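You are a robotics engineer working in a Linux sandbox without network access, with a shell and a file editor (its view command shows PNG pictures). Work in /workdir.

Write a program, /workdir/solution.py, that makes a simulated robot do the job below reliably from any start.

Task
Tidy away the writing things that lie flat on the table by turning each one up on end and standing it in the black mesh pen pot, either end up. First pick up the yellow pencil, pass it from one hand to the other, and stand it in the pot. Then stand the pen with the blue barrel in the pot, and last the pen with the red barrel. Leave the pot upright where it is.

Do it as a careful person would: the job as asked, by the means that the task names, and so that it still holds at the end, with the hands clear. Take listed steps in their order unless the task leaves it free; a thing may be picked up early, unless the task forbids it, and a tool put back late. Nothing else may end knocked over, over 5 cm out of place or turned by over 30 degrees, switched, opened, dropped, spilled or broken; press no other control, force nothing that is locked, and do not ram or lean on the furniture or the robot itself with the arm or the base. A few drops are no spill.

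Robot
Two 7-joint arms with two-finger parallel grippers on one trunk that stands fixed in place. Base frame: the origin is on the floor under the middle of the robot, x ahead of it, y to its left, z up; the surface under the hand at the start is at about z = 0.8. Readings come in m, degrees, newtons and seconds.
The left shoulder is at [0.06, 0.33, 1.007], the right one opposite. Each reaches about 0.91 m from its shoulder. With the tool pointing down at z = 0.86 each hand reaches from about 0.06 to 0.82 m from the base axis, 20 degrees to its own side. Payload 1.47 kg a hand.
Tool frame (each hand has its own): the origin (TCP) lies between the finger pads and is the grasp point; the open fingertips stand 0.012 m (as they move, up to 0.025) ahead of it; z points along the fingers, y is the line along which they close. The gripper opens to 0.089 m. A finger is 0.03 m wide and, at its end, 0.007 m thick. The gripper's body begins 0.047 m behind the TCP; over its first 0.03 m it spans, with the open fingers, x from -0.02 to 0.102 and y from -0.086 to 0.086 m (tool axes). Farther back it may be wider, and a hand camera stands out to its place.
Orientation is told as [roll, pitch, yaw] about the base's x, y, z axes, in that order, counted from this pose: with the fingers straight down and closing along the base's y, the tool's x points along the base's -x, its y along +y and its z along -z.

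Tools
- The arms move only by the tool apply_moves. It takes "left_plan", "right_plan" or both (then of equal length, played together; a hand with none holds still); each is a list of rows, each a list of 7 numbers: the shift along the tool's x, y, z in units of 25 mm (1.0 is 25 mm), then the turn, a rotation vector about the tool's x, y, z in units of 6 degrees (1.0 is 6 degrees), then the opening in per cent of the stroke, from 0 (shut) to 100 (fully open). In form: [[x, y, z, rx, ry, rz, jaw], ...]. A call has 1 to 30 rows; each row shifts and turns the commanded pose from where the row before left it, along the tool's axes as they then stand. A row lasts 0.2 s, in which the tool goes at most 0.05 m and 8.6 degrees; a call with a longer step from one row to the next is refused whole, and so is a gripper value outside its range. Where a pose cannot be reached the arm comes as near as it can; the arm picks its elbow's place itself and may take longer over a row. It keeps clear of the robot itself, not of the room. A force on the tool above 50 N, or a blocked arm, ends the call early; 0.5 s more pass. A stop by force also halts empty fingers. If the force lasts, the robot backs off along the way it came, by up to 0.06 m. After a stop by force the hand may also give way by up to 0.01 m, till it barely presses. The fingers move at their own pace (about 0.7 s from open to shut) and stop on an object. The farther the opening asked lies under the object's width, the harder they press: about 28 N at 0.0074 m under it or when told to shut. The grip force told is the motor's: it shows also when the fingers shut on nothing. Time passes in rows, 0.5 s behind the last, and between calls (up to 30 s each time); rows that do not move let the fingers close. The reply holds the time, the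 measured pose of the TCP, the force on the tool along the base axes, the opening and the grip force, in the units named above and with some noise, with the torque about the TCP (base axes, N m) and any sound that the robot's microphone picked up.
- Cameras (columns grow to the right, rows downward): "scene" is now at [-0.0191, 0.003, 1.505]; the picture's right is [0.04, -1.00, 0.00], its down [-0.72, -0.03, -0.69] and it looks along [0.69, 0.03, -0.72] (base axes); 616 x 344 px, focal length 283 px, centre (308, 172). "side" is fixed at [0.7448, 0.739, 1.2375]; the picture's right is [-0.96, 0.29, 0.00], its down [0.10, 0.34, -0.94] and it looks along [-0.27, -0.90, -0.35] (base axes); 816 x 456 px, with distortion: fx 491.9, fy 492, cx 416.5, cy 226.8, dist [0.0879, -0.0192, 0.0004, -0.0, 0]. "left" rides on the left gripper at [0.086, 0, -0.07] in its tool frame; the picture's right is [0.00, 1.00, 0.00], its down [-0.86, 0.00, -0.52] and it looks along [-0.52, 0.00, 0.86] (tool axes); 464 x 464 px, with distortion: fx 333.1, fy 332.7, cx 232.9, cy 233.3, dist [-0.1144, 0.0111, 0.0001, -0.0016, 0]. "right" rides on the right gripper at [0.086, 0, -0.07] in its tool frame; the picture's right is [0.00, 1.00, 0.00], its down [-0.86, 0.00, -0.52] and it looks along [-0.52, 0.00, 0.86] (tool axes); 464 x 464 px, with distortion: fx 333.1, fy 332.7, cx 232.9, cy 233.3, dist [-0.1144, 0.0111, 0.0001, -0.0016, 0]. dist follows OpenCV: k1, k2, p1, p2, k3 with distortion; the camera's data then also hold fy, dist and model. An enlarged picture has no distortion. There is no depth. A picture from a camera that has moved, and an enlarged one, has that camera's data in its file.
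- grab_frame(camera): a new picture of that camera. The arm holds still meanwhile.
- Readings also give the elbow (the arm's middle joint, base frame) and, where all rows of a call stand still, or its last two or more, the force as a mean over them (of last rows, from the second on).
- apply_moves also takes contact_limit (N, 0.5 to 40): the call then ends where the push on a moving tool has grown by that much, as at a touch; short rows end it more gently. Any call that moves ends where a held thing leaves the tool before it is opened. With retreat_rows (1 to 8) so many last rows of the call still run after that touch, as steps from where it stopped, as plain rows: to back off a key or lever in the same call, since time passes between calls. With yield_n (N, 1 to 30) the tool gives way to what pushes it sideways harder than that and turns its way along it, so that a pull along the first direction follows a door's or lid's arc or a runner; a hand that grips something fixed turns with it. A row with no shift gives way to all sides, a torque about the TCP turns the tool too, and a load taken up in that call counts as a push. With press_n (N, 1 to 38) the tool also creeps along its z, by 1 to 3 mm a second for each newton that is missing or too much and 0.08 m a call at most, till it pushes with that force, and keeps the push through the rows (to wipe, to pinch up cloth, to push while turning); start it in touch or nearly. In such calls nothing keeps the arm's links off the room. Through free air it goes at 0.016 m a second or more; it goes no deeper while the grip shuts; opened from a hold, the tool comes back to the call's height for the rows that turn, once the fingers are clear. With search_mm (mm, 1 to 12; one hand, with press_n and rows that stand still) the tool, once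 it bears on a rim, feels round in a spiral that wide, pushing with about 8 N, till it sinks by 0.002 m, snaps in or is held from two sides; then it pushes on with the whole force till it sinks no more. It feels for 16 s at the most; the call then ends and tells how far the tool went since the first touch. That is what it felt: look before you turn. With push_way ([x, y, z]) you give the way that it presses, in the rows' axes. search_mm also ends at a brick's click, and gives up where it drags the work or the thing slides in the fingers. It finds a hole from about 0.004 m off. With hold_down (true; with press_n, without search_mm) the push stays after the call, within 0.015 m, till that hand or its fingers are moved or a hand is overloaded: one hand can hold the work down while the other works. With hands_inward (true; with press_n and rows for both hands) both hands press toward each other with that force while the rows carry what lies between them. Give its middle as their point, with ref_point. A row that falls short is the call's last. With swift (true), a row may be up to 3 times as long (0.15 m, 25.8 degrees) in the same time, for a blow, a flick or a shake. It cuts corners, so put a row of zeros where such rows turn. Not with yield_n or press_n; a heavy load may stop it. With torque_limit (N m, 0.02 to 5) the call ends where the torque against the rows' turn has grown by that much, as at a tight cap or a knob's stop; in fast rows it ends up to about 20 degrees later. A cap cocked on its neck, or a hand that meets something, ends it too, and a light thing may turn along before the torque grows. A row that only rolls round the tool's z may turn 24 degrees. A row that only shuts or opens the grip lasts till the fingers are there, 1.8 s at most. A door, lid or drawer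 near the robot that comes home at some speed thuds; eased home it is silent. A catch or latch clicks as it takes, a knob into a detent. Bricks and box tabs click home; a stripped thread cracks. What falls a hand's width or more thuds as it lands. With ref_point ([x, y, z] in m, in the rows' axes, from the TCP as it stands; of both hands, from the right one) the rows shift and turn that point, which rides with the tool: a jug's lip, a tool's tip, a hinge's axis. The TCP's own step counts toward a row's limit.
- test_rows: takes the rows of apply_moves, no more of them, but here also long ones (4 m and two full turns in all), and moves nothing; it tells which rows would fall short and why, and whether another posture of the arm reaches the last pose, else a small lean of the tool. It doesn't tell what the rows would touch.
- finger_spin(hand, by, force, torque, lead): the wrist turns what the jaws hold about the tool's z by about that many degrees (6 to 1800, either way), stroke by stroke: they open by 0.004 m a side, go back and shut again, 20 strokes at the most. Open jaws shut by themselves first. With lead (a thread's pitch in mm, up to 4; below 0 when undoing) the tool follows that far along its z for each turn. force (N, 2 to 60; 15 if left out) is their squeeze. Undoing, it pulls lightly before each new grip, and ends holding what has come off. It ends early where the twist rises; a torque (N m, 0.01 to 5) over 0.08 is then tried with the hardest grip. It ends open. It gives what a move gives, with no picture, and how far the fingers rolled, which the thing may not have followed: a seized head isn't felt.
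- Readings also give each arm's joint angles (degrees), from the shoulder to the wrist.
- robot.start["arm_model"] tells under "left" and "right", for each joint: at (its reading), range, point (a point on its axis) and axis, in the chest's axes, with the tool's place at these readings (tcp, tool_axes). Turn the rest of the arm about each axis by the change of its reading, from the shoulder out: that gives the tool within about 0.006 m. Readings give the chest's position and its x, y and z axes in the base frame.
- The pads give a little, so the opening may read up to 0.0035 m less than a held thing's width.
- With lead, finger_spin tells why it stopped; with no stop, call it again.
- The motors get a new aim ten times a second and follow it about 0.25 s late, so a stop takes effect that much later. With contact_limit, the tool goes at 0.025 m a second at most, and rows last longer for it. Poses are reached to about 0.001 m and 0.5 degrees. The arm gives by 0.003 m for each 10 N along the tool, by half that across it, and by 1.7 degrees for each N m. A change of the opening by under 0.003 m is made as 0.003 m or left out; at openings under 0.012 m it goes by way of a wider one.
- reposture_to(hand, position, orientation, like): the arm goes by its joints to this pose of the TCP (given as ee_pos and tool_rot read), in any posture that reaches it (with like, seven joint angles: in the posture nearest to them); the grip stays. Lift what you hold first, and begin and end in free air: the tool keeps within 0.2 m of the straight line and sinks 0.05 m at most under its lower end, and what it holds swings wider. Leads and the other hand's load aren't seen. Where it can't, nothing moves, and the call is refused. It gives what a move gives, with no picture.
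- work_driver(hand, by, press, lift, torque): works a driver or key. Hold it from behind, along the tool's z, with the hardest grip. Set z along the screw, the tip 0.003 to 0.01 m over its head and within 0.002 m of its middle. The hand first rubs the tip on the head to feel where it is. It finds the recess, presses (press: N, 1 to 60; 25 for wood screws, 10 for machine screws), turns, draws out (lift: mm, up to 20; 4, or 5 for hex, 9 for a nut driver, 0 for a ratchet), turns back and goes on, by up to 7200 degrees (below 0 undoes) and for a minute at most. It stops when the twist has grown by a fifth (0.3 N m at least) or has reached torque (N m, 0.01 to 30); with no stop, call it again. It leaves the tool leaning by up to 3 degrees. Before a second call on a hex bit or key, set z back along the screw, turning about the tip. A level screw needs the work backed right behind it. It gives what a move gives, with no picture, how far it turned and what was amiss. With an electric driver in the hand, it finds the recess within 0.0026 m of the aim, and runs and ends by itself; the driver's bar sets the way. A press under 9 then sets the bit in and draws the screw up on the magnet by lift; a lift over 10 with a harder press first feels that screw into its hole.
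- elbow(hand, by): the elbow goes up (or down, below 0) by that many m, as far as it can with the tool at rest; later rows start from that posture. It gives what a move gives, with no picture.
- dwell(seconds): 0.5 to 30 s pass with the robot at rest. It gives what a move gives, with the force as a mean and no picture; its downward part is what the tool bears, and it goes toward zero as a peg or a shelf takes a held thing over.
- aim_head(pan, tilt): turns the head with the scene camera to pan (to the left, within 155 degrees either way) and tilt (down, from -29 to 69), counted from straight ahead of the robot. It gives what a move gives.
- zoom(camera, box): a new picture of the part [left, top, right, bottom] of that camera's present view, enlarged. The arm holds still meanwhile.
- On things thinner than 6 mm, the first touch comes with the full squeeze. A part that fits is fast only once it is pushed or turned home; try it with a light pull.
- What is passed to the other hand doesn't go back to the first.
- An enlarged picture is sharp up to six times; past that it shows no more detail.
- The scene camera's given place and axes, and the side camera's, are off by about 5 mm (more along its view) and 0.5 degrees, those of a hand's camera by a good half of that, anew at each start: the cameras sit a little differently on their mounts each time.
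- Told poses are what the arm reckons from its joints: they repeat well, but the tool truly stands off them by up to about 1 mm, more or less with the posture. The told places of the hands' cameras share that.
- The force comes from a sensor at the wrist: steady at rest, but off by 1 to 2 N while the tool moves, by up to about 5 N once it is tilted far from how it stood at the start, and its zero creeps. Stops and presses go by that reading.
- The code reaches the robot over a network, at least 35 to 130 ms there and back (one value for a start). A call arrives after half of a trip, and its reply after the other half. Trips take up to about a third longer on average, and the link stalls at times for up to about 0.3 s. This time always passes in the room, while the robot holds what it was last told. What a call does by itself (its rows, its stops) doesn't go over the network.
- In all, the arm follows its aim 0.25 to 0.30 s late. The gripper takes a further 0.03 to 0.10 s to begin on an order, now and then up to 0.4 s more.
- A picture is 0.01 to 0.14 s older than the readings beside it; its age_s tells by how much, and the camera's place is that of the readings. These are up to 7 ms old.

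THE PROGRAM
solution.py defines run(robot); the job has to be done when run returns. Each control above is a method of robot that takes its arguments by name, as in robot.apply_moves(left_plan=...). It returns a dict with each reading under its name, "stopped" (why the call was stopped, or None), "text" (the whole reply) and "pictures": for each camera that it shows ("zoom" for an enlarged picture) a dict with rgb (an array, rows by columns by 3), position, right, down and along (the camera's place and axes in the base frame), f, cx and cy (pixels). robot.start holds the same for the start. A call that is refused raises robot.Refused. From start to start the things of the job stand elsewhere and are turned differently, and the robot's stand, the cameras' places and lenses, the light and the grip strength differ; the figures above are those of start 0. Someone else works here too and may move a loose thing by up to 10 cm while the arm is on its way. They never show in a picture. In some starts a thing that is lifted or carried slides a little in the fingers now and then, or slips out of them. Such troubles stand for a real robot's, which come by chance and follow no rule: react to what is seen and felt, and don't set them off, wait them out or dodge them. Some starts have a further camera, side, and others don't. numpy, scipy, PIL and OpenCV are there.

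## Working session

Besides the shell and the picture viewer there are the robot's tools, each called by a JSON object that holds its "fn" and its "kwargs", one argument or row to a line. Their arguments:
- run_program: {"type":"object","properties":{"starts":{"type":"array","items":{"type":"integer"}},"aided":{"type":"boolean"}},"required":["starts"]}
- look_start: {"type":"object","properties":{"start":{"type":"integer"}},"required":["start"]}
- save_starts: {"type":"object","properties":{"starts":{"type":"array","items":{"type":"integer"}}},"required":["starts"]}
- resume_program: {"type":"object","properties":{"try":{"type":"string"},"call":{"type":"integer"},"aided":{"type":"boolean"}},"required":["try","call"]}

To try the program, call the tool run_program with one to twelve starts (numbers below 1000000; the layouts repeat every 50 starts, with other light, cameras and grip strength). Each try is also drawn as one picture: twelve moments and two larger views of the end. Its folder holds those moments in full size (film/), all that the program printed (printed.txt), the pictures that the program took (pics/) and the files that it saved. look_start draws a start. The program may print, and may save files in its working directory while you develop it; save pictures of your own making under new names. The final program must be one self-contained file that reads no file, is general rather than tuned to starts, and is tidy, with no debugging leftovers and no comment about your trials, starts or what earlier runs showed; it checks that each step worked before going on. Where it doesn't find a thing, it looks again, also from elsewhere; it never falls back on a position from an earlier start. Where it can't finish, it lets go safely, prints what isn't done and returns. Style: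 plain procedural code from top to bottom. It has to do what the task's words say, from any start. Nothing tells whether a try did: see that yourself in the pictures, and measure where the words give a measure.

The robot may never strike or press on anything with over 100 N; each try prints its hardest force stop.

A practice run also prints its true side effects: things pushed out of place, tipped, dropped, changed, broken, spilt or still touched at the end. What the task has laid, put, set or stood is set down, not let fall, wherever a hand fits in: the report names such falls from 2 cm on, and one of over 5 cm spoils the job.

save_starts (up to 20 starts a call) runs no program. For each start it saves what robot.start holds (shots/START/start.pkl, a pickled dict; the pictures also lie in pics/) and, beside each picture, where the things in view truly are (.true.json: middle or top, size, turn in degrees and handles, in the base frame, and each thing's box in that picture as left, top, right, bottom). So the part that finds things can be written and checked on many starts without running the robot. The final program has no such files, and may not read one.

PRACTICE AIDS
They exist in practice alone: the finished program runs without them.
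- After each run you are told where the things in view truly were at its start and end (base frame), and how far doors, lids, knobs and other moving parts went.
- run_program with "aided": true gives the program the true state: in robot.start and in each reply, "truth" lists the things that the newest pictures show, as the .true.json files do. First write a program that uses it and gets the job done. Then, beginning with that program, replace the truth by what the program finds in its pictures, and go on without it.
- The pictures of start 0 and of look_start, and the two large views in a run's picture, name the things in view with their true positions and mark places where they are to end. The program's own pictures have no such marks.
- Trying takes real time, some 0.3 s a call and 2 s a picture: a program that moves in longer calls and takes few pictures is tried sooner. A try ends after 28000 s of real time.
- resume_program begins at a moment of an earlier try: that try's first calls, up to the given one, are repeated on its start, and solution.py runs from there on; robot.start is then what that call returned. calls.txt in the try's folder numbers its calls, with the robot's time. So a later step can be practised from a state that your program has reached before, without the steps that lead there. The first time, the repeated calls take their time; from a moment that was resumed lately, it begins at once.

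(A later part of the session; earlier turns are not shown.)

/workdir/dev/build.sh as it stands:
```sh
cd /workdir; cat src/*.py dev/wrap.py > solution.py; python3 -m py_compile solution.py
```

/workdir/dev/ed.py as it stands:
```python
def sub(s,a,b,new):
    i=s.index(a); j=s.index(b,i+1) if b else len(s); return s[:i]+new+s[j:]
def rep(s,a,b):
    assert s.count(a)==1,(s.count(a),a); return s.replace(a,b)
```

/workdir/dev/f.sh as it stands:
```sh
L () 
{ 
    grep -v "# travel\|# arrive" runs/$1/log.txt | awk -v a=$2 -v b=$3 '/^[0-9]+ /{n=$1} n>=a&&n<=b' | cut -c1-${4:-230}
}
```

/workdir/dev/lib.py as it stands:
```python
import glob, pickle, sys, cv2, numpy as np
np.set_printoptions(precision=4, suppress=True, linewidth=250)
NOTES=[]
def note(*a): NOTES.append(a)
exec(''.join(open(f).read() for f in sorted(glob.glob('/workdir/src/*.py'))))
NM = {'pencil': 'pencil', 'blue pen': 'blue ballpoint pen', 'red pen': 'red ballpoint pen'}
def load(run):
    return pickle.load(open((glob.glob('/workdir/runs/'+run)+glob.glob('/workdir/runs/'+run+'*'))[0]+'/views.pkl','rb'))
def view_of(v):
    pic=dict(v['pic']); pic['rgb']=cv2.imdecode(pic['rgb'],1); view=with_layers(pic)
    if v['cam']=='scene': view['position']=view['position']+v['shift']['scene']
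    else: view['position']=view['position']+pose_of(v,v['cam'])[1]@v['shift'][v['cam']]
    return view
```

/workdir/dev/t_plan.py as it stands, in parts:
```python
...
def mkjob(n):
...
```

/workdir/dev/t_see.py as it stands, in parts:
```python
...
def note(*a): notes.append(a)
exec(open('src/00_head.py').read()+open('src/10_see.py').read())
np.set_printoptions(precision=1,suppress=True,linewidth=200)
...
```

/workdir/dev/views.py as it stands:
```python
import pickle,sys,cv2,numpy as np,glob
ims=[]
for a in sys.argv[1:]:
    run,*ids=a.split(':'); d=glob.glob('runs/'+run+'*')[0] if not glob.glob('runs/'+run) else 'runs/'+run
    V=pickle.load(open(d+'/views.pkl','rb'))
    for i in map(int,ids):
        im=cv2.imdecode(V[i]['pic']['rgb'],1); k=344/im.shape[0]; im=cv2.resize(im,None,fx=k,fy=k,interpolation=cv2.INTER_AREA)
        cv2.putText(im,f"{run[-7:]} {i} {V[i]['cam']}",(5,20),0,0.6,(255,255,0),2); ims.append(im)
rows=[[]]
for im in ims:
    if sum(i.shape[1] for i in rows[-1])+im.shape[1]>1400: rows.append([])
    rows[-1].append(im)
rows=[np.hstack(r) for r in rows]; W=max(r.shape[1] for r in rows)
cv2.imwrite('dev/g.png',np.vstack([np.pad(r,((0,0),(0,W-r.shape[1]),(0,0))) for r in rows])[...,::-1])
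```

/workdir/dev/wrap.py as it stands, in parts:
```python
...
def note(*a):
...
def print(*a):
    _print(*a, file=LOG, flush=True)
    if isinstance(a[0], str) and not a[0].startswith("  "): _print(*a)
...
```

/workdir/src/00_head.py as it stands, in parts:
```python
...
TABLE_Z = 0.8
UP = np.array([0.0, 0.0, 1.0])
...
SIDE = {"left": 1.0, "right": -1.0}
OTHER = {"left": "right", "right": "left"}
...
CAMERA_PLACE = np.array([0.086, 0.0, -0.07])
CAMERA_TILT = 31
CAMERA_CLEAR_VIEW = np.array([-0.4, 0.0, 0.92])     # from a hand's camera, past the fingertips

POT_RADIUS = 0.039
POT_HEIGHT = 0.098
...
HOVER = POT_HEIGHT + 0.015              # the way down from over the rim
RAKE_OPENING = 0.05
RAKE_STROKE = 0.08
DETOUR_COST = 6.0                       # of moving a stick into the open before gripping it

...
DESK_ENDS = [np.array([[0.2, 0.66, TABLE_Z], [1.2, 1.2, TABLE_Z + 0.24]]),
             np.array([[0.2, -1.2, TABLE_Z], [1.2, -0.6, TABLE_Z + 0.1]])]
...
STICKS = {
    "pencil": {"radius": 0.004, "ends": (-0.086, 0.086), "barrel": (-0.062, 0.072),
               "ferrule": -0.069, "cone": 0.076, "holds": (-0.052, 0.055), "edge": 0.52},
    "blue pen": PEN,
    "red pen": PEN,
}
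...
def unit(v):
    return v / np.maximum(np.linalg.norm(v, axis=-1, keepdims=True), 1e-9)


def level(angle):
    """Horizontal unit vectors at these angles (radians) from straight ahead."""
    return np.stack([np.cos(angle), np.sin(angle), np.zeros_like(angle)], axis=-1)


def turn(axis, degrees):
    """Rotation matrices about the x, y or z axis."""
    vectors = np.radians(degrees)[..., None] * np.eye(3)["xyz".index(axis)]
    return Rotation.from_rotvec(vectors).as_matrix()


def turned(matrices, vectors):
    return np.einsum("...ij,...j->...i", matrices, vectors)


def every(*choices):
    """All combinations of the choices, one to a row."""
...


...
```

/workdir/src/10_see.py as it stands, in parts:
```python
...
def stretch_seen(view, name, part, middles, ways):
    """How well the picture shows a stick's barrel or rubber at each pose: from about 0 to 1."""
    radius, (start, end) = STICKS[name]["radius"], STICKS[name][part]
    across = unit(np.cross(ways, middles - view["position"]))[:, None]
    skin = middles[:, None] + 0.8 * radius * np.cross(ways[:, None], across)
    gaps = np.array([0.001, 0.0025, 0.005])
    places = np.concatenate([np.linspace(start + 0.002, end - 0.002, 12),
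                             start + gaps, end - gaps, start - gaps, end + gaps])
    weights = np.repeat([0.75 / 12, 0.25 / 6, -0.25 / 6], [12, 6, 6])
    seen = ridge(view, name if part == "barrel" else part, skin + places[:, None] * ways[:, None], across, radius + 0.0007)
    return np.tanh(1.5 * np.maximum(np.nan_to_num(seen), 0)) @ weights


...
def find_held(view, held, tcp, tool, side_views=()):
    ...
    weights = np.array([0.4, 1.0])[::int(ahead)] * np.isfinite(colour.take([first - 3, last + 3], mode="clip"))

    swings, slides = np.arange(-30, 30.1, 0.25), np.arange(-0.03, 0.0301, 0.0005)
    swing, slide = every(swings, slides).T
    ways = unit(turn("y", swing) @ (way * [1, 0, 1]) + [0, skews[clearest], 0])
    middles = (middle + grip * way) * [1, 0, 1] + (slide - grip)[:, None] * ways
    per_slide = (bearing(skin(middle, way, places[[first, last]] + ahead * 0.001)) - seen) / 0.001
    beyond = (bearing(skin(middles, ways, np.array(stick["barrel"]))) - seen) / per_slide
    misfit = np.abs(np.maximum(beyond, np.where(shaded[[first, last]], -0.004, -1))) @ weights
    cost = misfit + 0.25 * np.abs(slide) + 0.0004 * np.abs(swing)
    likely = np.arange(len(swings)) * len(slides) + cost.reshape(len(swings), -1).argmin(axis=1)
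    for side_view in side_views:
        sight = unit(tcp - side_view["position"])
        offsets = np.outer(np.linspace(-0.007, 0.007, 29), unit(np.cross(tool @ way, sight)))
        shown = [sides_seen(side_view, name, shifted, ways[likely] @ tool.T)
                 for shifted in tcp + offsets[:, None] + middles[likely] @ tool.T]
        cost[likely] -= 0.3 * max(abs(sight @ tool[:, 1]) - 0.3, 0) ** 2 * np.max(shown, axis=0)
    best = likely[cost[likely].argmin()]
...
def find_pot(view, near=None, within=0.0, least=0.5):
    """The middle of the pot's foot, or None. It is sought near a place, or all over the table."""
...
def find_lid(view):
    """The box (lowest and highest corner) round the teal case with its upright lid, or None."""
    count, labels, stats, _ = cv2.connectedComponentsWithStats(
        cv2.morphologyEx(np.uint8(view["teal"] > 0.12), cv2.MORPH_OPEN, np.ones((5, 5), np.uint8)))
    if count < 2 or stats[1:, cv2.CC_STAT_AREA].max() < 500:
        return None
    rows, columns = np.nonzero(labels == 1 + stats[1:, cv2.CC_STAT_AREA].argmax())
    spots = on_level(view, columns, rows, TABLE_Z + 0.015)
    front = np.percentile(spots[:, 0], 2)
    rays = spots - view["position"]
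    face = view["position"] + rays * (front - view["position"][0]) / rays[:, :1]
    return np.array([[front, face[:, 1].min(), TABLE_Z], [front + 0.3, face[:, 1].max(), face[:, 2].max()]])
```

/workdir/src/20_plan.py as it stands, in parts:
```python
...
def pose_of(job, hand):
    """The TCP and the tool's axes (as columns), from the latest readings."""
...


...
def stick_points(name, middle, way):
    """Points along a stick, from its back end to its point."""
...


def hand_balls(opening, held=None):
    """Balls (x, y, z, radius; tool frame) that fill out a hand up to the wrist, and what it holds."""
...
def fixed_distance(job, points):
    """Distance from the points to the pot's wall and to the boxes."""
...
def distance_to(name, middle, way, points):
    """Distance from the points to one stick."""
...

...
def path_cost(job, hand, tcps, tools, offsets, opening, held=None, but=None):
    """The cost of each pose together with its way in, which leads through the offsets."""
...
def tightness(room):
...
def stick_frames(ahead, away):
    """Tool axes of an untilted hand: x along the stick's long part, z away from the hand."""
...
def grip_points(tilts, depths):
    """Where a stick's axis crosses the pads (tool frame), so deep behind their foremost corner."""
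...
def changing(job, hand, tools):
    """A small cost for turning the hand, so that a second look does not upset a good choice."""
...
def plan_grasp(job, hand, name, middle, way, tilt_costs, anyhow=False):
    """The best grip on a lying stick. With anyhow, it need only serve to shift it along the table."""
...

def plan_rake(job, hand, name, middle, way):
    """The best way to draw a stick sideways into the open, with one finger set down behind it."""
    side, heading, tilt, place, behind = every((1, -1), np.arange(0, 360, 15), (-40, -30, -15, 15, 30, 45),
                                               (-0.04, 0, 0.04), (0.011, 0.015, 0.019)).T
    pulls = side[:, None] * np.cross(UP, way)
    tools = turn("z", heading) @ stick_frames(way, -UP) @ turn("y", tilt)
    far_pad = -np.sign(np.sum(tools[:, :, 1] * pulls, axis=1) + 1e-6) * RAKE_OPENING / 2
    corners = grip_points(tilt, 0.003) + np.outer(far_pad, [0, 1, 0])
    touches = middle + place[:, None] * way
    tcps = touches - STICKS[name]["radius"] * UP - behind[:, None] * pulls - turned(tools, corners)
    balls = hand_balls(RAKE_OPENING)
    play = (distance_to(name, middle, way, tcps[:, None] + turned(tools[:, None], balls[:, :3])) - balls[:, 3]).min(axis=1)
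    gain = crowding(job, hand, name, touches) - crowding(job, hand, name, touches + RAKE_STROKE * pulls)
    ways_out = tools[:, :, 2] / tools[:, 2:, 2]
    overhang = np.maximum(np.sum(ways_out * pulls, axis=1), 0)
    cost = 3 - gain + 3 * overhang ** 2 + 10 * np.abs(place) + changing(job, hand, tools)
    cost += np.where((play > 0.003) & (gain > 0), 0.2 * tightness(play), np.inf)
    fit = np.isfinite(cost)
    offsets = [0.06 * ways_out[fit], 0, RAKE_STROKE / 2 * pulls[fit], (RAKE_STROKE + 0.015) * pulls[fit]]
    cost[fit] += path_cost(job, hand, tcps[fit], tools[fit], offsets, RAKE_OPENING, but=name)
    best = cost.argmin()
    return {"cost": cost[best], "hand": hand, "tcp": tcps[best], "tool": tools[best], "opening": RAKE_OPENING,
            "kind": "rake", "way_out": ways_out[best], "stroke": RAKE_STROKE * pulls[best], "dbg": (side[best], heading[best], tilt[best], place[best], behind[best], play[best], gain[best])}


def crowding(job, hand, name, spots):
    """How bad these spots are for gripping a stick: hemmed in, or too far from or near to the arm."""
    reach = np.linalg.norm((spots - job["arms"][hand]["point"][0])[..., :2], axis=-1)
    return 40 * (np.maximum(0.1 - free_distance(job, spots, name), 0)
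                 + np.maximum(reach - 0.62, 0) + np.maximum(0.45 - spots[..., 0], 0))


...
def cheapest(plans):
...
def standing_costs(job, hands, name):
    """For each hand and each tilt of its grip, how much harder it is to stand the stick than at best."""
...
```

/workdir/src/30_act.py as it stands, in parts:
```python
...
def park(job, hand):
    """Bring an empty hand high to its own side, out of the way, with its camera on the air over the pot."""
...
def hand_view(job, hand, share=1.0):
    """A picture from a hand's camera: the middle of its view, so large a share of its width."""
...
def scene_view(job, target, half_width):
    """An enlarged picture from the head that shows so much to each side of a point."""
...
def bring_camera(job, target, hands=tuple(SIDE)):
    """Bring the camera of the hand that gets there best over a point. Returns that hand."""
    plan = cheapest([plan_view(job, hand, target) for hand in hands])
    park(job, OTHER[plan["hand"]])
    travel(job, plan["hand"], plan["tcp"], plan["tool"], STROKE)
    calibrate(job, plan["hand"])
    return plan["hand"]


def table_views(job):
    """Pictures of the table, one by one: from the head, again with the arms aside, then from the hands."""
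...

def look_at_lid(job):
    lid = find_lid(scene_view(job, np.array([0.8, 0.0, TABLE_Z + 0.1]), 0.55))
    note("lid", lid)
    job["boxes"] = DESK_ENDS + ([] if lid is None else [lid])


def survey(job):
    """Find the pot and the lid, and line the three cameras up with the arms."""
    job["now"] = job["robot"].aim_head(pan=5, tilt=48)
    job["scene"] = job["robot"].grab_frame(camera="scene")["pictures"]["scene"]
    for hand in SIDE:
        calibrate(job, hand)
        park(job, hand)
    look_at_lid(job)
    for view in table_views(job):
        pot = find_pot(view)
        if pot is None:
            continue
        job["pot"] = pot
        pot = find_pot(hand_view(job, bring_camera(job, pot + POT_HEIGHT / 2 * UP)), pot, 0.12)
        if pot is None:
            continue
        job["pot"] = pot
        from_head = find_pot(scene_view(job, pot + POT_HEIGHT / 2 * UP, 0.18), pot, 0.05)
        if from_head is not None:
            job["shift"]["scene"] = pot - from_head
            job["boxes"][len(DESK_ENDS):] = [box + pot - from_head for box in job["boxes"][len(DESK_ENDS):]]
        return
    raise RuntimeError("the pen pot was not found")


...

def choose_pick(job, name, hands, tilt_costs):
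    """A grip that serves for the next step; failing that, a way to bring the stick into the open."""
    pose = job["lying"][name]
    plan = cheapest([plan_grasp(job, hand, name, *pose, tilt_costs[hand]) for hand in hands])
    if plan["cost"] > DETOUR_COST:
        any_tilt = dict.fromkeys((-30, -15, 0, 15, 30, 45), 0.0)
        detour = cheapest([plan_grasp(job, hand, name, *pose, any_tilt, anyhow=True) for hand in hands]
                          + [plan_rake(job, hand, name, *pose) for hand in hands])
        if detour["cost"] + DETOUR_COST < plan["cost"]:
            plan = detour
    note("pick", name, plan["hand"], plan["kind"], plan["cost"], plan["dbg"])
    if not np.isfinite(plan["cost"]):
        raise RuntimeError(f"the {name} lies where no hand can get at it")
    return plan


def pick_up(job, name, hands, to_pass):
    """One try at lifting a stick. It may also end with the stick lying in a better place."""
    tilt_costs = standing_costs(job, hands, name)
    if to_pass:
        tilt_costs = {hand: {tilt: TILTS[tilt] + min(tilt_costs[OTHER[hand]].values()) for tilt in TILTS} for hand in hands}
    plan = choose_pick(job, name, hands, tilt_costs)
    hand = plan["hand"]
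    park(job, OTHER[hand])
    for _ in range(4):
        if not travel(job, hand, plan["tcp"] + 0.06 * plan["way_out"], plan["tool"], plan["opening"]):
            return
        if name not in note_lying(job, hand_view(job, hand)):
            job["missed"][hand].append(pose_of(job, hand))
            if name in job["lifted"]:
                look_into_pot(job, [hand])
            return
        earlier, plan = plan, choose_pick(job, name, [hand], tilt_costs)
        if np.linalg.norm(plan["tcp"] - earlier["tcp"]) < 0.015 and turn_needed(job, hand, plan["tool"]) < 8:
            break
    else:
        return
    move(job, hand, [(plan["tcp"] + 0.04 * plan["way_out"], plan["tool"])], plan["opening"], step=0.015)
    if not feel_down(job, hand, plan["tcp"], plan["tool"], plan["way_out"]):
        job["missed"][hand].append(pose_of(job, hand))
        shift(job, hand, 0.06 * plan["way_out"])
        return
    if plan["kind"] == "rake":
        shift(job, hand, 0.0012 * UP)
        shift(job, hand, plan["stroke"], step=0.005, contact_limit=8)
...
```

```bash
cd /workdir && . dev/f.sh; grep "# lid" runs/019_start108/log.txt; L 019_start108 86 93 170 | grep "lying blue\|pick"; echo; L 019_start101 12 40 190 | grep -v "zoom\|# pot\|lying [rb]" | head -32; echo; grep -n "# held blue" runs/019_start110/log.txt | cut -c1-170; grep "bring_over_pot$" runs/019_start110/log.txt | sed -n 5,8p
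```

```text
  # lid [[0.8533 -0.2193 0.8] [1.153 0.1302 1.073]] 
  # lying blue pen [0.8139 -0.1676 1.583] 0.8404 err [-16.1 2.4 -1.3]
  # pick blue pen right rake 6.185 (1 330 45 -0.04 0.015 0.0051 5.683) 
91 205.5 r 27 pick_up>travel>route [0.7749, -0.2542, 0.8855] w 0.0497 F [0.3, 0.6, 0.0] q [7, 44, -16, 79, 67, 56, -102]   
92 zoom right view 32 put_away>pick_up
  # lying blue pen [0.8299 -0.1731 1.576] 0.8209 err [-0.1 -3.1 -1.7]
  # pick blue pen right grip inf (1 25 -4 0 0.018) 

  # lid [[0.7831 -0.1772 0.8] [1.083 0.1818 1.076]] 
14 32.9 r 4 park>travel>route [0.5814, -0.4413, 1.1709] w 0.0889 F [-1.9, -0.8, -1.9] q [-13, 22, -27, 66, 52, 111, 73]   
15 38.2 l 23 bring_camera>travel>route [0.644, 0.0973, 1.0245] w 0.0889 F [-0.8, 2.0, -1.1] q [45, 22, -18, 86, -24, 63, 78]   
  # lying pencil [0.5267 0.3815 0.045] 0.8545 err [-3.3 -1.5 0.6]
  # pick pencil left shift 1.002 (1 0 0 -0.01 0.018) 
20 49.9 l 17 pick_up>travel>route [0.4656, 0.3796, 0.8867] w 0.0279 F [-0.1, -0.3, 0.1] q [27, -6, -33, 137, -5, 48, 0]   
  # lying pencil [0.4985 0.3822 0.0426] 0.6219 err [-31.5 -0.8 0.4]
  # pick pencil left shift 0.0131 (1 0 0 -0.01 0.018) 
22 52.6 l 3 pick_up>travel>route [0.4364, 0.3796, 0.8846] w 0.0279 F [-0.1, -0.3, 0.0] q [29, -13, -36, 143, -10, 48, 3]   
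  # lying pencil [0.4695 0.3811 0.0425] 0.5091 err [-60.5 -1.9 0.4]
  # pick pencil left shift 0.0117 (1 0 0 0.005 0.018) 
24 55.3 l 3 pick_up [0.4219, 0.379, 0.8653] w 0.0279 F [0.0, -0.2, -0.1] q [28, -14, -36, 147, -11, 45, 3]   
25 57.3 l 7 pick_up>feel_down [0.423, 0.3794, 0.839] w 0.0279 F [-0.2, 0.0, 0.2] q [29, -9, -37, 148, -9, 40, 1]   
26 59.2 l 7 pick_up>feel_down [0.4224, 0.3785, 0.8274] w 0.0279 F [-0.1, -0.2, 0.0] q [29, -7, -38, 149, -7, 37, 0]   
27 60.9 l 10 pick_up>feel_down [0.4231, 0.3787, 0.8249] w 0.0279 F [-0.2, -0.1, 0.5] q [29, -6, -38, 149, -6, 36, 0]  stopped in row 6 (left hand): TOUCH 
  # touch [0.0005 -0.0004 -0.0001] 
28 61.9 l 2 pick_up>shift [0.4231, 0.3786, 0.8249] w 0.0279 F [-0.3, -0.1, 0.3] q [29, -6, -38, 149, -6, 36, 0]   
29 63.2 l 3 pick_up>set_fingers [0.4226, 0.3786, 0.8254] w 0.0 F [-0.2, -0.1, 0.0] q [29, -7, -38, 149, -6, 36, 0]   
30 64.8 l 3 pick_up>set_fingers [0.4226, 0.3785, 0.8254] w 0.0279 F [-0.2, -0.1, 0.1] q [29, -7, -38, 149, -6, 36, 0]   
31 65.9 l 3 pick_up>shift [0.4219, 0.3786, 0.8857] w 0.0279 F [-0.1, 0.0, -0.1] q [27, -16, -34, 145, -12, 49, 4]   
  # lying pencil [0.5265 0.3816 0.0447] 0.7873 err [-3.5 -1.4 0.6]
  # pick pencil left shift 0.0099 (1 0 0 -0.01 0.018) 
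34 74.6 l 4 pick_up>travel>route [0.4652, 0.3791, 0.8847] w 0.0279 F [-0.3, 0.1, 0.1] q [29, -6, -35, 137, -6, 48, 0]   
  # lying pencil [0.507 0.3822 3.187] 0.6219 err [-23 -0.8 -179.4]
  # pick pencil left shift 0.323 (-1 0 0 -0.01 0.018) 
36 77.3 l 3 pick_up>travel>route [0.4427, 0.3784, 0.8847] w 0.0279 F [-0.3, -0.2, -0.2] q [28, -11, -35, 142, -8, 48, 1]   
  # lying pencil [0.4862 0.3815 3.184] 0.509 err [-43.8 -1.5 -179.6]
  # pick pencil left shift 0.3128 (-1 0 0 -0.01 0.018) 
38 80.1 l 3 pick_up>travel>route [0.4211, 0.3794, 0.8846] w 0.0279 F [-0.1, 0.1, 0.0] q [26, -16, -34, 145, -12, 49, 3]   
  # lying pencil [0.456 0.381 0.0276] 0.4064 err [-74 -2 -0.4]

128:  # held blue pen full 0.8987 ends [0.0005 0] swing -0.25 slide 0 skew 0.015 misfit 0.0002 cost 0.0003 
131:  # held blue pen full 0.9968 ends [0.0005 0] swing -0.25 slide 0 skew 0.03 misfit 0.0001 cost 0.0002 
142:  # held blue pen full 1 ends [0 0.0275] swing -1.25 slide -0.0015 skew 0.035 misfit 0.0118 cost -0.0131 
145:  # held blue pen full 1 ends [0.0005 0.0295] swing 0 slide 0.0005 skew 0.03 misfit 0.0116 cost 0.0117 
189:  # held blue pen full 0.7724 ends [-0.0005 0] swing 0 slide 0 skew 0.02 misfit 0.0002 cost 0.0002 
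192:  # held blue pen full 0.7008 ends [0 0] swing 0 slide 0 skew 0.035 misfit 0 cost 0 
203:  # held blue pen full 0.9026 ends [0.0005 0] swing -4 slide 0.002 skew -0.005 misfit 0.0007 cost -0.0263 
70 zoom right view 23 stand_in_pot>bring_over_pot
73 zoom right view 24 stand_in_pot>bring_over_pot
74 zoom left view 25 stand_in_pot>bring_over_pot
75 zoom scene view 26 stand_in_pot>bring_over_pot
```

```bash
cd /workdir && grep "zoom left view" runs/019_start101/log.txt | head -4;  python3 dev/views.py 019_start108:31:32 019_start101:7 019_start110:24:26:27; grep "# pot" runs/019_start108/log.txt | head -4
```

```text
3 zoom left view 0 survey>calibrate
16 zoom left view 4 run>survey
21 zoom left view 8 put_away>pick_up
23 zoom left view 9 put_away>pick_up
  # pot [0.7093 -0.0298] 1.186 err [-12.7 1.2]
  # pot [0.7204 -0.0312] 0.9393 err [-1.6 -0.2]
  # pot [0.7103 -0.0076] 0.1624 err [-11.7 23.4]
  # pot [0.7248 -0.0302] 0.943 err [2.8 0.8]
```

View /workdir/dev/g.png

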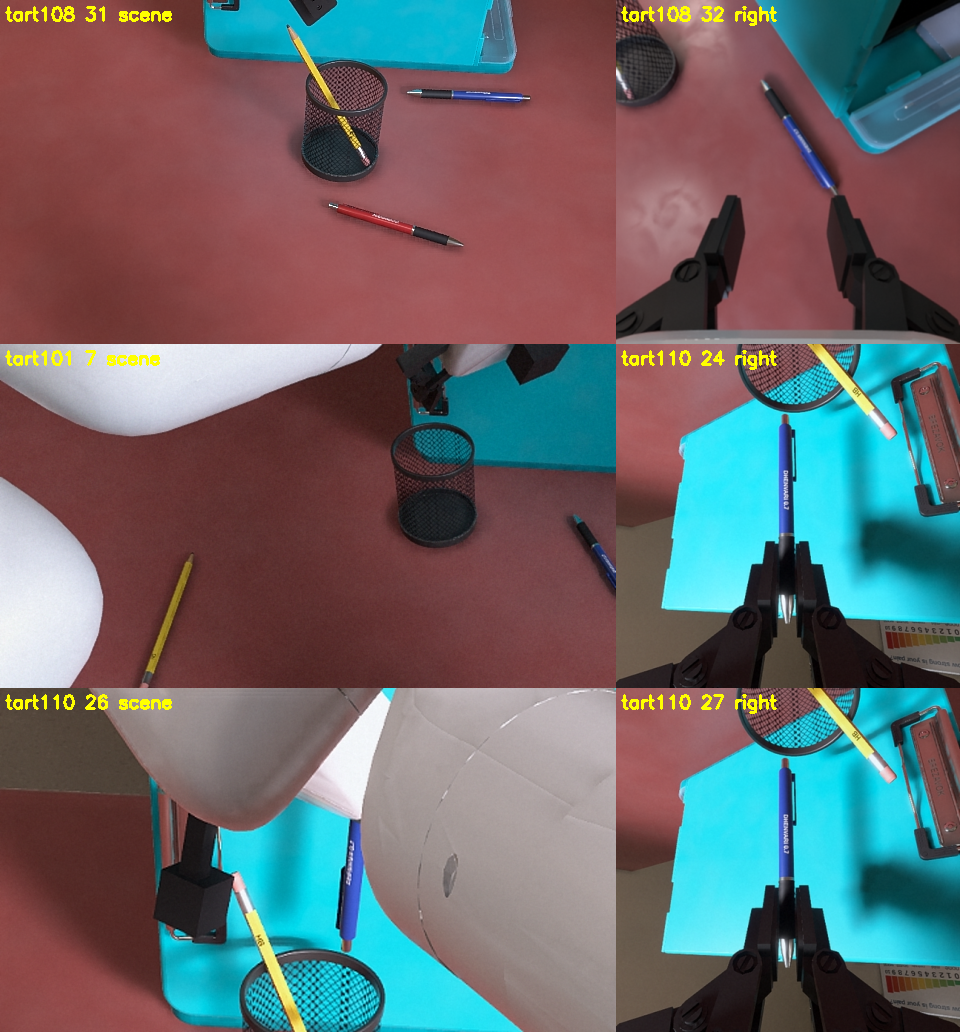

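```bash
cd /workdir && python3 - <<'EOF'
import sys; sys.path.insert(0,'dev')
from ed import *
s=open('src/10_see.py').read()
s=rep(s,'return np.tanh(1.5 * np.maximum(np.nan_to_num(seen), 0)) @ weights','return np.nan_to_num(np.tanh(1.5 * np.maximum(seen, 0)), nan=0.3) @ weights')
s=rep(s,'''at each pose: from about 0 to 1."""''','''at each pose: from about 0 to 1.

    What lies outside the picture counts a little, so that its border is not taken for an end."""''')
s=rep(s,'''    misfit = np.abs(np.maximum(beyond, np.where(shaded[[first, last]], -0.004, -1))) @ weights
''','''    misfit = np.abs(np.where(shaded[[first, last]], np.clip(beyond, -0.004, 0.016), beyond)) @ weights
''')
open('src/10_see.py','w').write(s)
s=open('src/30_act.py').read()
s=sub(s,'''    for view in table_views(job):
        pot = find_pot(view)''','''    raise RuntimeError("the pen pot was not found")''','''    for view in table_views(job):
        rough = find_pot(view)
        if rough is None:
            continue
        job["pot"], target = rough, rough + POT_HEIGHT / 2 * UP
        from_head = find_pot(scene_view(job, target, 0.18), rough, 0.04)
        pot = find_pot(hand_view(job, bring_camera(job, target)), rough, 0.12)
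        if pot is None:
            continue
        job["pot"] = pot
        if from_head is not None and np.linalg.norm(pot - from_head) < 0.035:
            job["shift"]["scene"] = pot - from_head
            job["boxes"] = DESK_ENDS + [box + pot - from_head for box in lid]
        return
''')
s=sub(s,'def look_at_lid(job):','def survey(job):','')
s=rep(s,'''    look_at_lid(job)
''','''    lid = find_lid(scene_view(job, np.array([0.8, 0.0, TABLE_Z + 0.1]), 0.55))
    note("lid", lid)
    job["boxes"] = DESK_ENDS + lid
''')
open('src/30_act.py','w').write(s)
s=open('src/10_see.py').read()
s=rep(s,'''"""The box (lowest and highest corner) round the teal case with its upright lid, or None."""''','''"""A list that holds the box round the teal case with its upright lid, if that is in view."""''')
s=rep(s,'''.max() < 500:
        return None''','''.max() < 500:
        return []''')
s=rep(s,'''    return np.array([[front, face[:, 1].min(), TABLE_Z], [front + 0.3, face[:, 1].max(), face[:, 2].max()]])''','''    return [np.array([[front, face[:, 1].min(), TABLE_Z], [front + 0.3, *face[:, 1:].max(axis=0)]])]''')
open('src/10_see.py','w').write(s)
EOF
bash dev/build.sh; python3 dev/views.py 019_start101:8:9; grep -h "# pot" runs/01[2-9]*/log.txt -m1 | sed 's/.*err//' | tr '\n' ' ' ; OMP_NUM_THREADS=1 timeout 560 python3 dev/t_lying.py 019 016_start28 > dev/ly2.txt 2>&1; head -6 dev/ly2.txt; tail -n +7 dev/ly2.txt | tr -d '[]' | awk '{a=$(NF-5);b=$(NF-4);c=$(NF-3); if (a*a+b*b>400||c*c>30||($3!="scene")) print}'
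```

```text
 [2.4 1.9]  [-23.5 7.1]  [5.1 -0.1]  [8.3 7.3]  [-18.6 -1.9]  [10.7 -5.9]  [-6.5 6.6]  [1.3 -2.7]  [-17.7 4.7]  [3 -0.8]  [8.3 6.9]  [-18.2 -1.9]  [-6.5 6.6]  [1.3 -2.7]  [2.8 -0.8]  [-17.5 4.7]  [-5.7 0.7]  [8.3 -3.7]  [6.4 -13.3]  [8.5 -3.7]  [7.4 11.6]  [-5.3 3.9]  [-7.3 4.3]  [-15.6 7.4]  [-2.2 0.1]  [-18.9 -9.4]  [-4.3 3]  [5.5 -2.6]  [-2.4 -12.2]  [8.6 -3.8]  [18.3 -4.9]  [-1.5 10.1]  [5.5 -2.6]  [-2.4 -12.4]  [6.8 -1.4]  [4.1 11.4]  [-1.5 10.1]  [1.8 -5.2]  [-13.3 3.4]  [8.9 -3.5]  [3.1 -7.8]  [-4.5 0.4]  [13.4 -8.7]  [4.7 2.6]  [-6.9 -6.1]  [5.7 -11.1]  [-12.7 1.2]  [7.9 3.5]  [4.3 7.9]  [1.1 -5.5] pencil scene 14 score pct [0.78 0.8  0.86] abs err 50/95 [[1.6, 3.1, 0.6], [3.5, 4.2, 1.1]]
pencil hand 43 score pct [0.76 0.88 0.91] abs err 50/95 [[0.8, 0.4, 0.4], [1.7, 1.2, 1.0]]
blue pen scene 46 score pct [0.72 0.74 0.77] abs err 50/95 [[1.4, 0.6, 0.6], [3.6, 4.0, 1.8]]
blue pen hand 29 score pct [0.68 0.77 0.8 ] abs err 50/95 [[1.3, 0.5, 0.7], [2.9, 1.8, 1.4]]
red pen scene 43 score pct [0.29 0.75 0.83] abs err 50/95 [[0.7, 1.9, 1.6], [5.6, 3.6, 2.3]]
red pen hand 27 score pct [0.74 0.75 0.84] abs err 50/95 [[1.2, 0.7, 1.0], [2.9, 3.0, 2.5]]
019_start100 21 right red pen 0.45 -49.    0.5 179.6 False False False
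019_start101 14 left pencil 0.53    8.5    0.7 -179.4 False False True
019_start101 54 left red pen 0.45 -3.9 -0.4  5.7 False True True
019_start102 21 right red pen 0.4 -37.7  -3.7  -4.4 False False False
019_start103 30 scene pencil 0.59   9.3  -0.6 179.7 False False True
019_start108 6 scene pencil 0.67  19.3   2.6 179.3 False False True
019_start108 16 right pencil 0.76  9.4 -0.7  0.6 False True True
019_start110 6 scene pencil 0.69    6.2    1.4 -179.7 False False True
016_start28 38 right red pen 0.53  -50.7   -0.6 -175.3 False False True
```

View /workdir/dev/g.png

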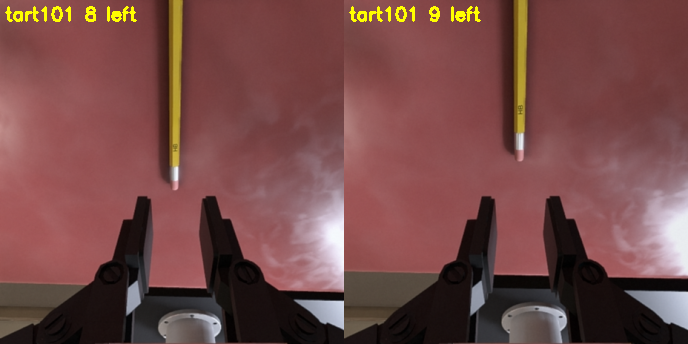

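```bash
cd /workdir && python3 - <<'EOF'
import sys; sys.path.insert(0,'dev')
from ed import *
s=open('src/30_act.py').read()
s=rep(s,'''    if not np.isfinite(plan["cost"]):
        raise RuntimeError(f"the {name} lies where no hand can get at it")
    return plan
''','''    return plan
''')
s=rep(s,'''    hand = plan["hand"]
    park(job, OTHER[hand])
''','''    if not np.isfinite(plan["cost"]):
        raise RuntimeError(f"the {name} lies where no hand can get at it")
    hand = plan["hand"]
    park(job, OTHER[hand])
''')
s=rep(s,'''[hand], tilt_costs)
        if np.linalg.norm(plan''','''[hand], tilt_costs)
        if not np.isfinite(plan["cost"]):
            job["missed"][hand].append(pose_of(job, hand))
            return
        if np.linalg.norm(plan''')
open('src/30_act.py','w').write(s)
EOF
sed -n 1,17p dev/t_plan.py; cat > /tmp/d.py <<'EOF'
import sys,json; sys.path.insert(0,'dev')
from lib import *
rows=[]
for n in range(40):
    T={}
    for f in glob.glob(f'shots/{n}/pics/*.true.json'):
        j=json.load(open(f)); 
        for t in (j if isinstance(j,list) else j.get('things',j.get('truth',[]))): T[t['name']]=t
    if 'teal clipboard lid' not in T: continue
    lid=np.array(T['teal clipboard lid']['centre'])
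    r=[lid[0],lid[1]]
    for k in ('pen pot',*NM.values()): r+= list(np.array(T[k]['centre'])[:2]-lid[:2]) if k in T else [np.nan]*2
    rows.append(r)
R=np.array(rows); print(len(R)); print(np.nanmin(R,0)); print(np.nanmax(R,0)); print(np.unique(R[:,0],return_counts=True))
EOF
python3 /tmp/d.py
```

```text
import sys,json,time; sys.path.insert(0,'dev')
from lib import *
from multiprocessing import Pool
def mkjob(n):
    st=pickle.load(open(f'shots/{n}/start.pkl','rb')); T={}
    for f in glob.glob(f'shots/{n}/pics/*.true.json'):
        j=json.load(open(f)); j=j if isinstance(j,list) else next(v for v in j.values() if isinstance(v,list))
        for t in j: T[t['name']]=t
    job={"now":st,"arms":st["arm_model"],"pot":np.array([*T['pen pot']['centre'][:2],0.8]),"boxes":list(DESK_ENDS),"lying":{},"standing":{},"held":{},"blocked":[],"missed":{"left":[],"right":[]}}
    lid=find_lid(with_layers(st['pictures']['scene']))
    for k,dx,dy in (('teal clipboard lid',0.008,-0.021),('teal clipboard latch',-0.003,0.002),('teal clipboard clip',0.013,-0.143),('teal storage clipboard',-0.127,0.004)):
        if k in T: c=T[k]['centre']; lid=np.array([[c[0]+dx,c[1]+dy-0.18,0.8],[c[0]+dx+0.3,c[1]+dy+0.18,1.077]]); break
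    job['boxes'].append(lid)
    for name in STICKS:
        t=T.get(NM[name])
        if t: job['lying'][name]=(np.array(t['centre']),level(np.radians(np.float64(t['yaw']))))
    return job
2
[ 0.765 -0.025 -0.172  0.065 -0.284  0.317 -0.066 -0.086 -0.281 -0.085]
[ 0.765 -0.025 -0.099  0.128 -0.244  0.38  -0.05  -0.043 -0.247 -0.077]
(array([0.765]), array([2]))
```

```bash
cd /workdir && sed -n 18,60p dev/t_plan.py | head -30 | grep -n "__main__"; cat > dev/t_mc.py <<'EOF'
import sys; sys.path.insert(0,'dev')
from t_plan import *
def stats():
    R=[]
    for n in range(40):
        job=mkjob(n); b=job['boxes'][-1]
        if isinstance(b,list): continue
        o=np.array([b[0,0],b[:,1].mean()]); r=[*o,*(job['pot'][:2]-o)]
        for k in STICKS:
            r+=[*(job['lying'][k][0][:2]-o), o[0]-stick_points(k,*job['lying'][k])[:,0].max(), np.linalg.norm(stick_points(k,*job['lying'][k])-job['pot'],axis=1).min()-POT_RADIUS] if k in job['lying'] else [np.nan]*4
        R.append(r)
    R=np.array(R); print(len(R)); print(np.nanmin(R,0).round(3)); print(np.nanmax(R,0).round(3))
if __name__=='__main__': stats()
EOF
python3 dev/t_mc.py
```

```text
21:if __name__=='__main__':
11
[ 0.773 -0.096 -0.285  0.035 -0.32   0.083  0.025  0.042 -0.272 -0.123  0.042  0.037 -0.427 -0.134  0.159  0.071]
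[ 0.773  0.004 -0.073  0.149 -0.034  0.447  0.234  0.341 -0.058 -0.022  0.216  0.229 -0.205  0.01   0.391  0.248]
```

```bash
cd /workdir && cat > dev/t_mc.py <<'EOF'
import sys; sys.path.insert(0,'dev')
from t_plan import *
def one(seed):
    g=np.random.default_rng(seed); job=mkjob(1)
    o=np.array([g.choice([0.768,0.818,0.868]),g.choice([-0.096,-0.046,0.004]),0.8])
    job['boxes']=DESK_ENDS+[np.array([o+[0,-0.18,0],o+[0.3,0.18,0.277]])]
    job['pot']=o+[g.uniform(-0.2,-0.055),g.uniform(-0.02,0.2),0]; job['lying']={}
    name='blue pen' if seed%2 else 'pencil'
    while True:
        m=o+([g.uniform(-0.12,-0.025),g.uniform(-0.14,0.02),0.005] if seed%2 else [g.uniform(-0.2,-0.015),g.uniform(-0.15,0.45),0.004]); w=level(np.float64(g.uniform(0,6.28)))
        if fixed_distance(job,stick_points(name,m,w)).min()>(0.012 if seed%2 else 0.004): break
    if seed%2: job['standing']['pencil']=(job['pot']+[0.016,0,0.075],unit(np.array([0.55,0,0.83])))
    hands=list(SIDE) if seed%4 else ['right']; out=[]; m0=m.copy()
    tc=standing_costs(job,hands,name)
    for k in range(4):
        job['lying'][name]=(m,w); p=choose_pick(job,name,hands,tc); out.append((p['kind'],p['hand'][0],round(float(p['cost']))) if np.isfinite(p['cost']) else ('INF',0,99))
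        if p['kind']!='rake' or not np.isfinite(p['cost']): break
        m=m+p['stroke']*0.85
    return seed,name,hands,o[:2].round(3),job['pot'][:2].round(3),m0[:2].round(3),round(np.degrees(np.arctan2(w[1],w[0]))),out
if __name__=='__main__':
    R=Pool(2).map(one,range(int(sys.argv[1]),int(sys.argv[2])))
    print(len(R),{k:sum(r[-1][0][0]==k for r in R) for k in ('grip','shift','rake','INF')})
    for r in R:
        if max(x[2] for x in r[-1])>9 or len(r[-1])>2: print(*r)
EOF
time OMP_NUM_THREADS=1 timeout 570 python3 dev/t_mc.py 0 80
```

```text
80 {'grip': 51, 'shift': 7, 'rake': 13, 'INF': 9}
0 pencil ['right'] [ 0.868 -0.046] [ 0.707 -0.057] [0.671 0.292] -32 [('INF', 0, 99)]
4 pencil ['right'] [0.868 0.004] [0.742 0.199] [0.769 0.395] 172 [('INF', 0, 99)]
8 pencil ['right'] [ 0.868 -0.096] [ 0.811 -0.046] [0.814 0.276] 141 [('INF', 0, 99)]
15 blue pen ['left', 'right'] [0.868 0.004] [0.786 0.06 ] [ 0.832 -0.074] 83 [('INF', 0, 99)]
23 blue pen ['left', 'right'] [0.768 0.004] [0.661 0.012] [ 0.73  -0.056] 84 [('rake', 'r', 14), ('grip', 'r', 1)]
43 blue pen ['left', 'right'] [ 0.818 -0.046] [ 0.624 -0.062] [ 0.778 -0.092] 81 [('INF', 0, 99)]
44 pencil ['right'] [ 0.868 -0.096] [ 0.705 -0.027] [0.782 0.327] 148 [('INF', 0, 99)]
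48 pencil ['right'] [ 0.768 -0.046] [0.654 0.047] [0.696 0.195] -49 [('rake', 'r', 4), ('rake', 'r', 2), ('grip', 'r', 2)]
56 pencil ['right'] [0.818 0.004] [0.62 0.2 ] [0.752 0.181] 85 [('INF', 0, 99)]
68 pencil ['right'] [ 0.818 -0.046] [0.741 0.082] [0.734 0.389] -111 [('INF', 0, 99)]
72 pencil ['right'] [0.868 0.004] [0.669 0.035] [0.689 0.283] 112 [('INF', 0, 99)]
real	2m24.530s
user	4m28.552s
sys	0m5.708s
```

```bash
cd /workdir && python3 - <<'EOF'
import sys; sys.path.insert(0,'dev')
from ed import *
s=open('src/20_plan.py').read()
s=sub(s,'def plan_rake(','def crowding(','''def plan_rake(job, hand, name, middle, way, picker):
    """The best way to draw a stick sideways to where the picker can grip it, with one finger set down behind it."""
    stroke, heading, tilt, place, behind = every(RAKE_STROKES, np.arange(0, 360, 15), (-40, -30, -15, 15, 30, 45, 55),
                                                 (-0.045, 0, 0.045), (0.011, 0.015, 0.019)).T
    strokes = stroke[:, None] * np.cross(UP, way)
    pulls = unit(strokes)
    tools = turn("z", heading) @ stick_frames(way, -UP) @ turn("y", tilt)
    far_pad = -np.sign(np.sum(tools[:, :, 1] * pulls, axis=1) + 1e-6) * RAKE_OPENING / 2
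    corners = grip_points(tilt, 0.003) + np.outer(far_pad, [0, 1, 0])
    touches = middle + place[:, None] * way
    tcps = touches - STICKS[name]["radius"] * UP - behind[:, None] * pulls - turned(tools, corners)
    balls = hand_balls(RAKE_OPENING)
    play = (distance_to(name, middle, way, tcps[:, None] + turned(tools[:, None], balls[:, :3])) - balls[:, 3]).min(axis=1)
    gain = crowding(job, picker, name, touches) - crowding(job, picker, name, touches + strokes)
    ways_out = tools[:, :, 2] / tools[:, 2:, 2]
    overhang = np.maximum(np.sum(ways_out * pulls, axis=1), 0)
    cost = 3 - gain + 3 * overhang ** 2 + 10 * np.abs(place) + changing(job, hand, tools)
    cost += np.where((play > 0.003) & (gain > 0), 0.2 * tightness(play), np.inf)
    fit = np.argsort(cost)[:800]
    offsets = [0.06 * ways_out[fit], 0, strokes[fit] / 2, strokes[fit] + 0.015 * pulls[fit]]
    cost[fit] += path_cost(job, hand, tcps[fit], tools[fit], offsets, RAKE_OPENING, but=name)
    best = fit[cost[fit].argmin()]
    return {"cost": cost[best], "hand": hand, "tcp": tcps[best], "tool": tools[best], "opening": RAKE_OPENING,
            "kind": "rake", "way_out": ways_out[best], "stroke": strokes[best], "dbg": (stroke[best], heading[best], tilt[best], place[best], behind[best], play[best], gain[best], np.isfinite(cost).sum())}


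''')
open('src/20_plan.py','w').write(s)
s=open('src/00_head.py').read()
s=rep(s,'''RAKE_OPENING = 0.05
RAKE_STROKE = 0.08
''','''RAKE_OPENING = 0.05                     # while one finger draws a stick along the table
RAKE_STROKES = (-0.08, -0.04, 0.04, 0.08)
''')
s=rep(s,'CAMERA_TILT = 31\n','CAMERA_TILT = 31                                    # of its view, toward the fingers\n')
open('src/00_head.py','w').write(s)
s=open('src/30_act.py').read()
s=sub(s,'def choose_pick(','    note("pick"','''def choose_pick(job, name, hands, tilt_costs):
    """A grip that serves for the next step; failing that, a way to bring the stick into the open.

    A hand that has no tilt costs must not take the stick, but may draw it toward the other."""
    pose = job["lying"][name]
    pickers = [hand for hand in hands if hand in tilt_costs]
    plans = [plan_grasp(job, hand, name, *pose, tilt_costs[hand]) for hand in pickers]
    if all(plan["cost"] > DETOUR_COST for plan in plans):
        any_tilt = dict.fromkeys((-30, -15, 0, 15, 30, 45), 0.0)
        detours = [plan_grasp(job, hand, name, *pose, any_tilt, anyhow=True) for hand in pickers]
        detours += [plan_rake(job, hand, name, *pose, hand) for hand in pickers]
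        plans += [{**plan, "cost": plan["cost"] + DETOUR_COST} for plan in detours]
    if all(np.isinf(plan["cost"]) for plan in plans):
        plans += [plan_rake(job, hand, name, *pose, OTHER[hand]) for hand in hands if hand not in pickers]
    plan = cheapest(plans)
''')
s=rep(s,'    plan = choose_pick(job, name, hands, tilt_costs)\n','    plan = choose_pick(job, name, SIDE, tilt_costs)\n')
open('src/30_act.py','w').write(s)
s=open('dev/t_mc.py').read()
s=rep(s,"choose_pick(job,name,hands,tc)","choose_pick(job,name,SIDE,tc)")
s=rep(s,"round(float(p['cost'])))","round(float(p['cost'])),*([float(round(x,3)) for x in p['dbg']] if p['kind']=='rake' else []))")
s=rep(s,"range(int(sys.argv[1]),int(sys.argv[2]))","eval(sys.argv[1])")
s=rep(s,"or len(r[-1])>2:","or len(r[-1])>2 or len(R)<15:")
open('dev/t_mc.py','w').write(s)
EOF
time OMP_NUM_THREADS=1 timeout 570 python3 dev/t_mc.py "[0,4,8,15,23,43,44,56,68,72]"
```

```text
10 {'grip': 0, 'shift': 0, 'rake': 8, 'INF': 2}
0 pencil ['right'] [ 0.868 -0.046] [ 0.707 -0.057] [0.671 0.292] -32 [('rake', 'l', 1, -0.08, 345.0, -15.0, 0.0, 0.019, 0.014, 3.111, 1193.0), ('rake', 'r', 9, -0.08, 30.0, 30.0, -0.045, 0.011, 0.006, 3.136, 713.0), ('grip', 'r', 2)]
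4 pencil ['right'] [0.868 0.004] [0.742 0.199] [0.769 0.395] 172 [('rake', 'l', 3, 0.08, 165.0, 15.0, 0.045, 0.019, 0.008, 2.068, 899.0), ('INF', 0, 99)]
8 pencil ['right'] [ 0.868 -0.096] [ 0.811 -0.046] [0.814 0.276] 141 [('rake', 'l', 1, 0.08, 195.0, 15.0, 0.0, 0.019, 0.014, 3.125, 1006.0), ('rake', 'l', 1, 0.08, 195.0, 15.0, 0.0, 0.019, 0.014, 3.113, 1071.0), ('rake', 'r', 9, 0.08, 210.0, 45.0, 0.0, 0.011, 0.003, 3.097, 670.0), ('rake', 'r', 7, 0.08, 195.0, 30.0, 0.0, 0.019, 0.014, 3.077, 818.0)]
15 blue pen ['left', 'right'] [0.868 0.004] [0.786 0.06 ] [ 0.832 -0.074] 83 [('INF', 0, 99)]
23 blue pen ['left', 'right'] [0.768 0.004] [0.661 0.012] [ 0.73  -0.056] 84 [('rake', 'r', 19, 0.08, 315.0, 45.0, -0.045, 0.015, 0.003, 3.826, 529.0), ('grip', 'r', 1)]
43 blue pen ['left', 'right'] [ 0.818 -0.046] [ 0.624 -0.062] [ 0.778 -0.092] 81 [('INF', 0, 99)]
44 pencil ['right'] [ 0.868 -0.096] [ 0.705 -0.027] [0.782 0.327] 148 [('rake', 'l', 1, 0.08, 195.0, 15.0, 0.0, 0.019, 0.014, 3.07, 1050.0), ('rake', 'l', 1, 0.08, 195.0, 15.0, 0.0, 0.019, 0.014, 3.049, 1097.0), ('rake', 'r', 9, 0.08, 210.0, 45.0, 0.045, 0.015, 0.007, 3.075, 665.0), ('rake', 'r', 8, 0.08, 195.0, 30.0, 0.045, 0.019, 0.014, 3.051, 783.0)]
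56 pencil ['right'] [0.818 0.004] [0.62 0.2 ] [0.752 0.181] 85 [('rake', 'r', 15, 0.04, 345.0, 55.0, -0.045, 0.015, 0.008, 1.119, 666.0), ('grip', 'r', 2)]
68 pencil ['right'] [ 0.818 -0.046] [0.741 0.082] [0.734 0.389] -111 [('rake', 'l', 3, -0.08, 15.0, 15.0, 0.0, 0.019, 0.014, 1.105, 1141.0), ('rake', 'l', 3, -0.08, 15.0, 15.0, 0.0, 0.019, 0.014, 0.901, 1225.0), ('rake', 'l', 4, -0.08, 15.0, 15.0, 0.0, 0.019, 0.014, 0.684, 1243.0), ('grip', 'r', 3)]
72 pencil ['right'] [0.868 0.004] [0.669 0.035] [0.689 0.283] 112 [('rake', 'l', 1, 0.08, 195.0, 15.0, 0.0, 0.019, 0.014, 2.932, 1229.0), ('rake', 'r', 8, 0.08, 330.0, 30.0, -0.045, 0.015, 0.009, 2.955, 712.0), ('grip', 'r', 2)]
real	0m26.293s
user	0m42.156s
sys	0m1.048s
```

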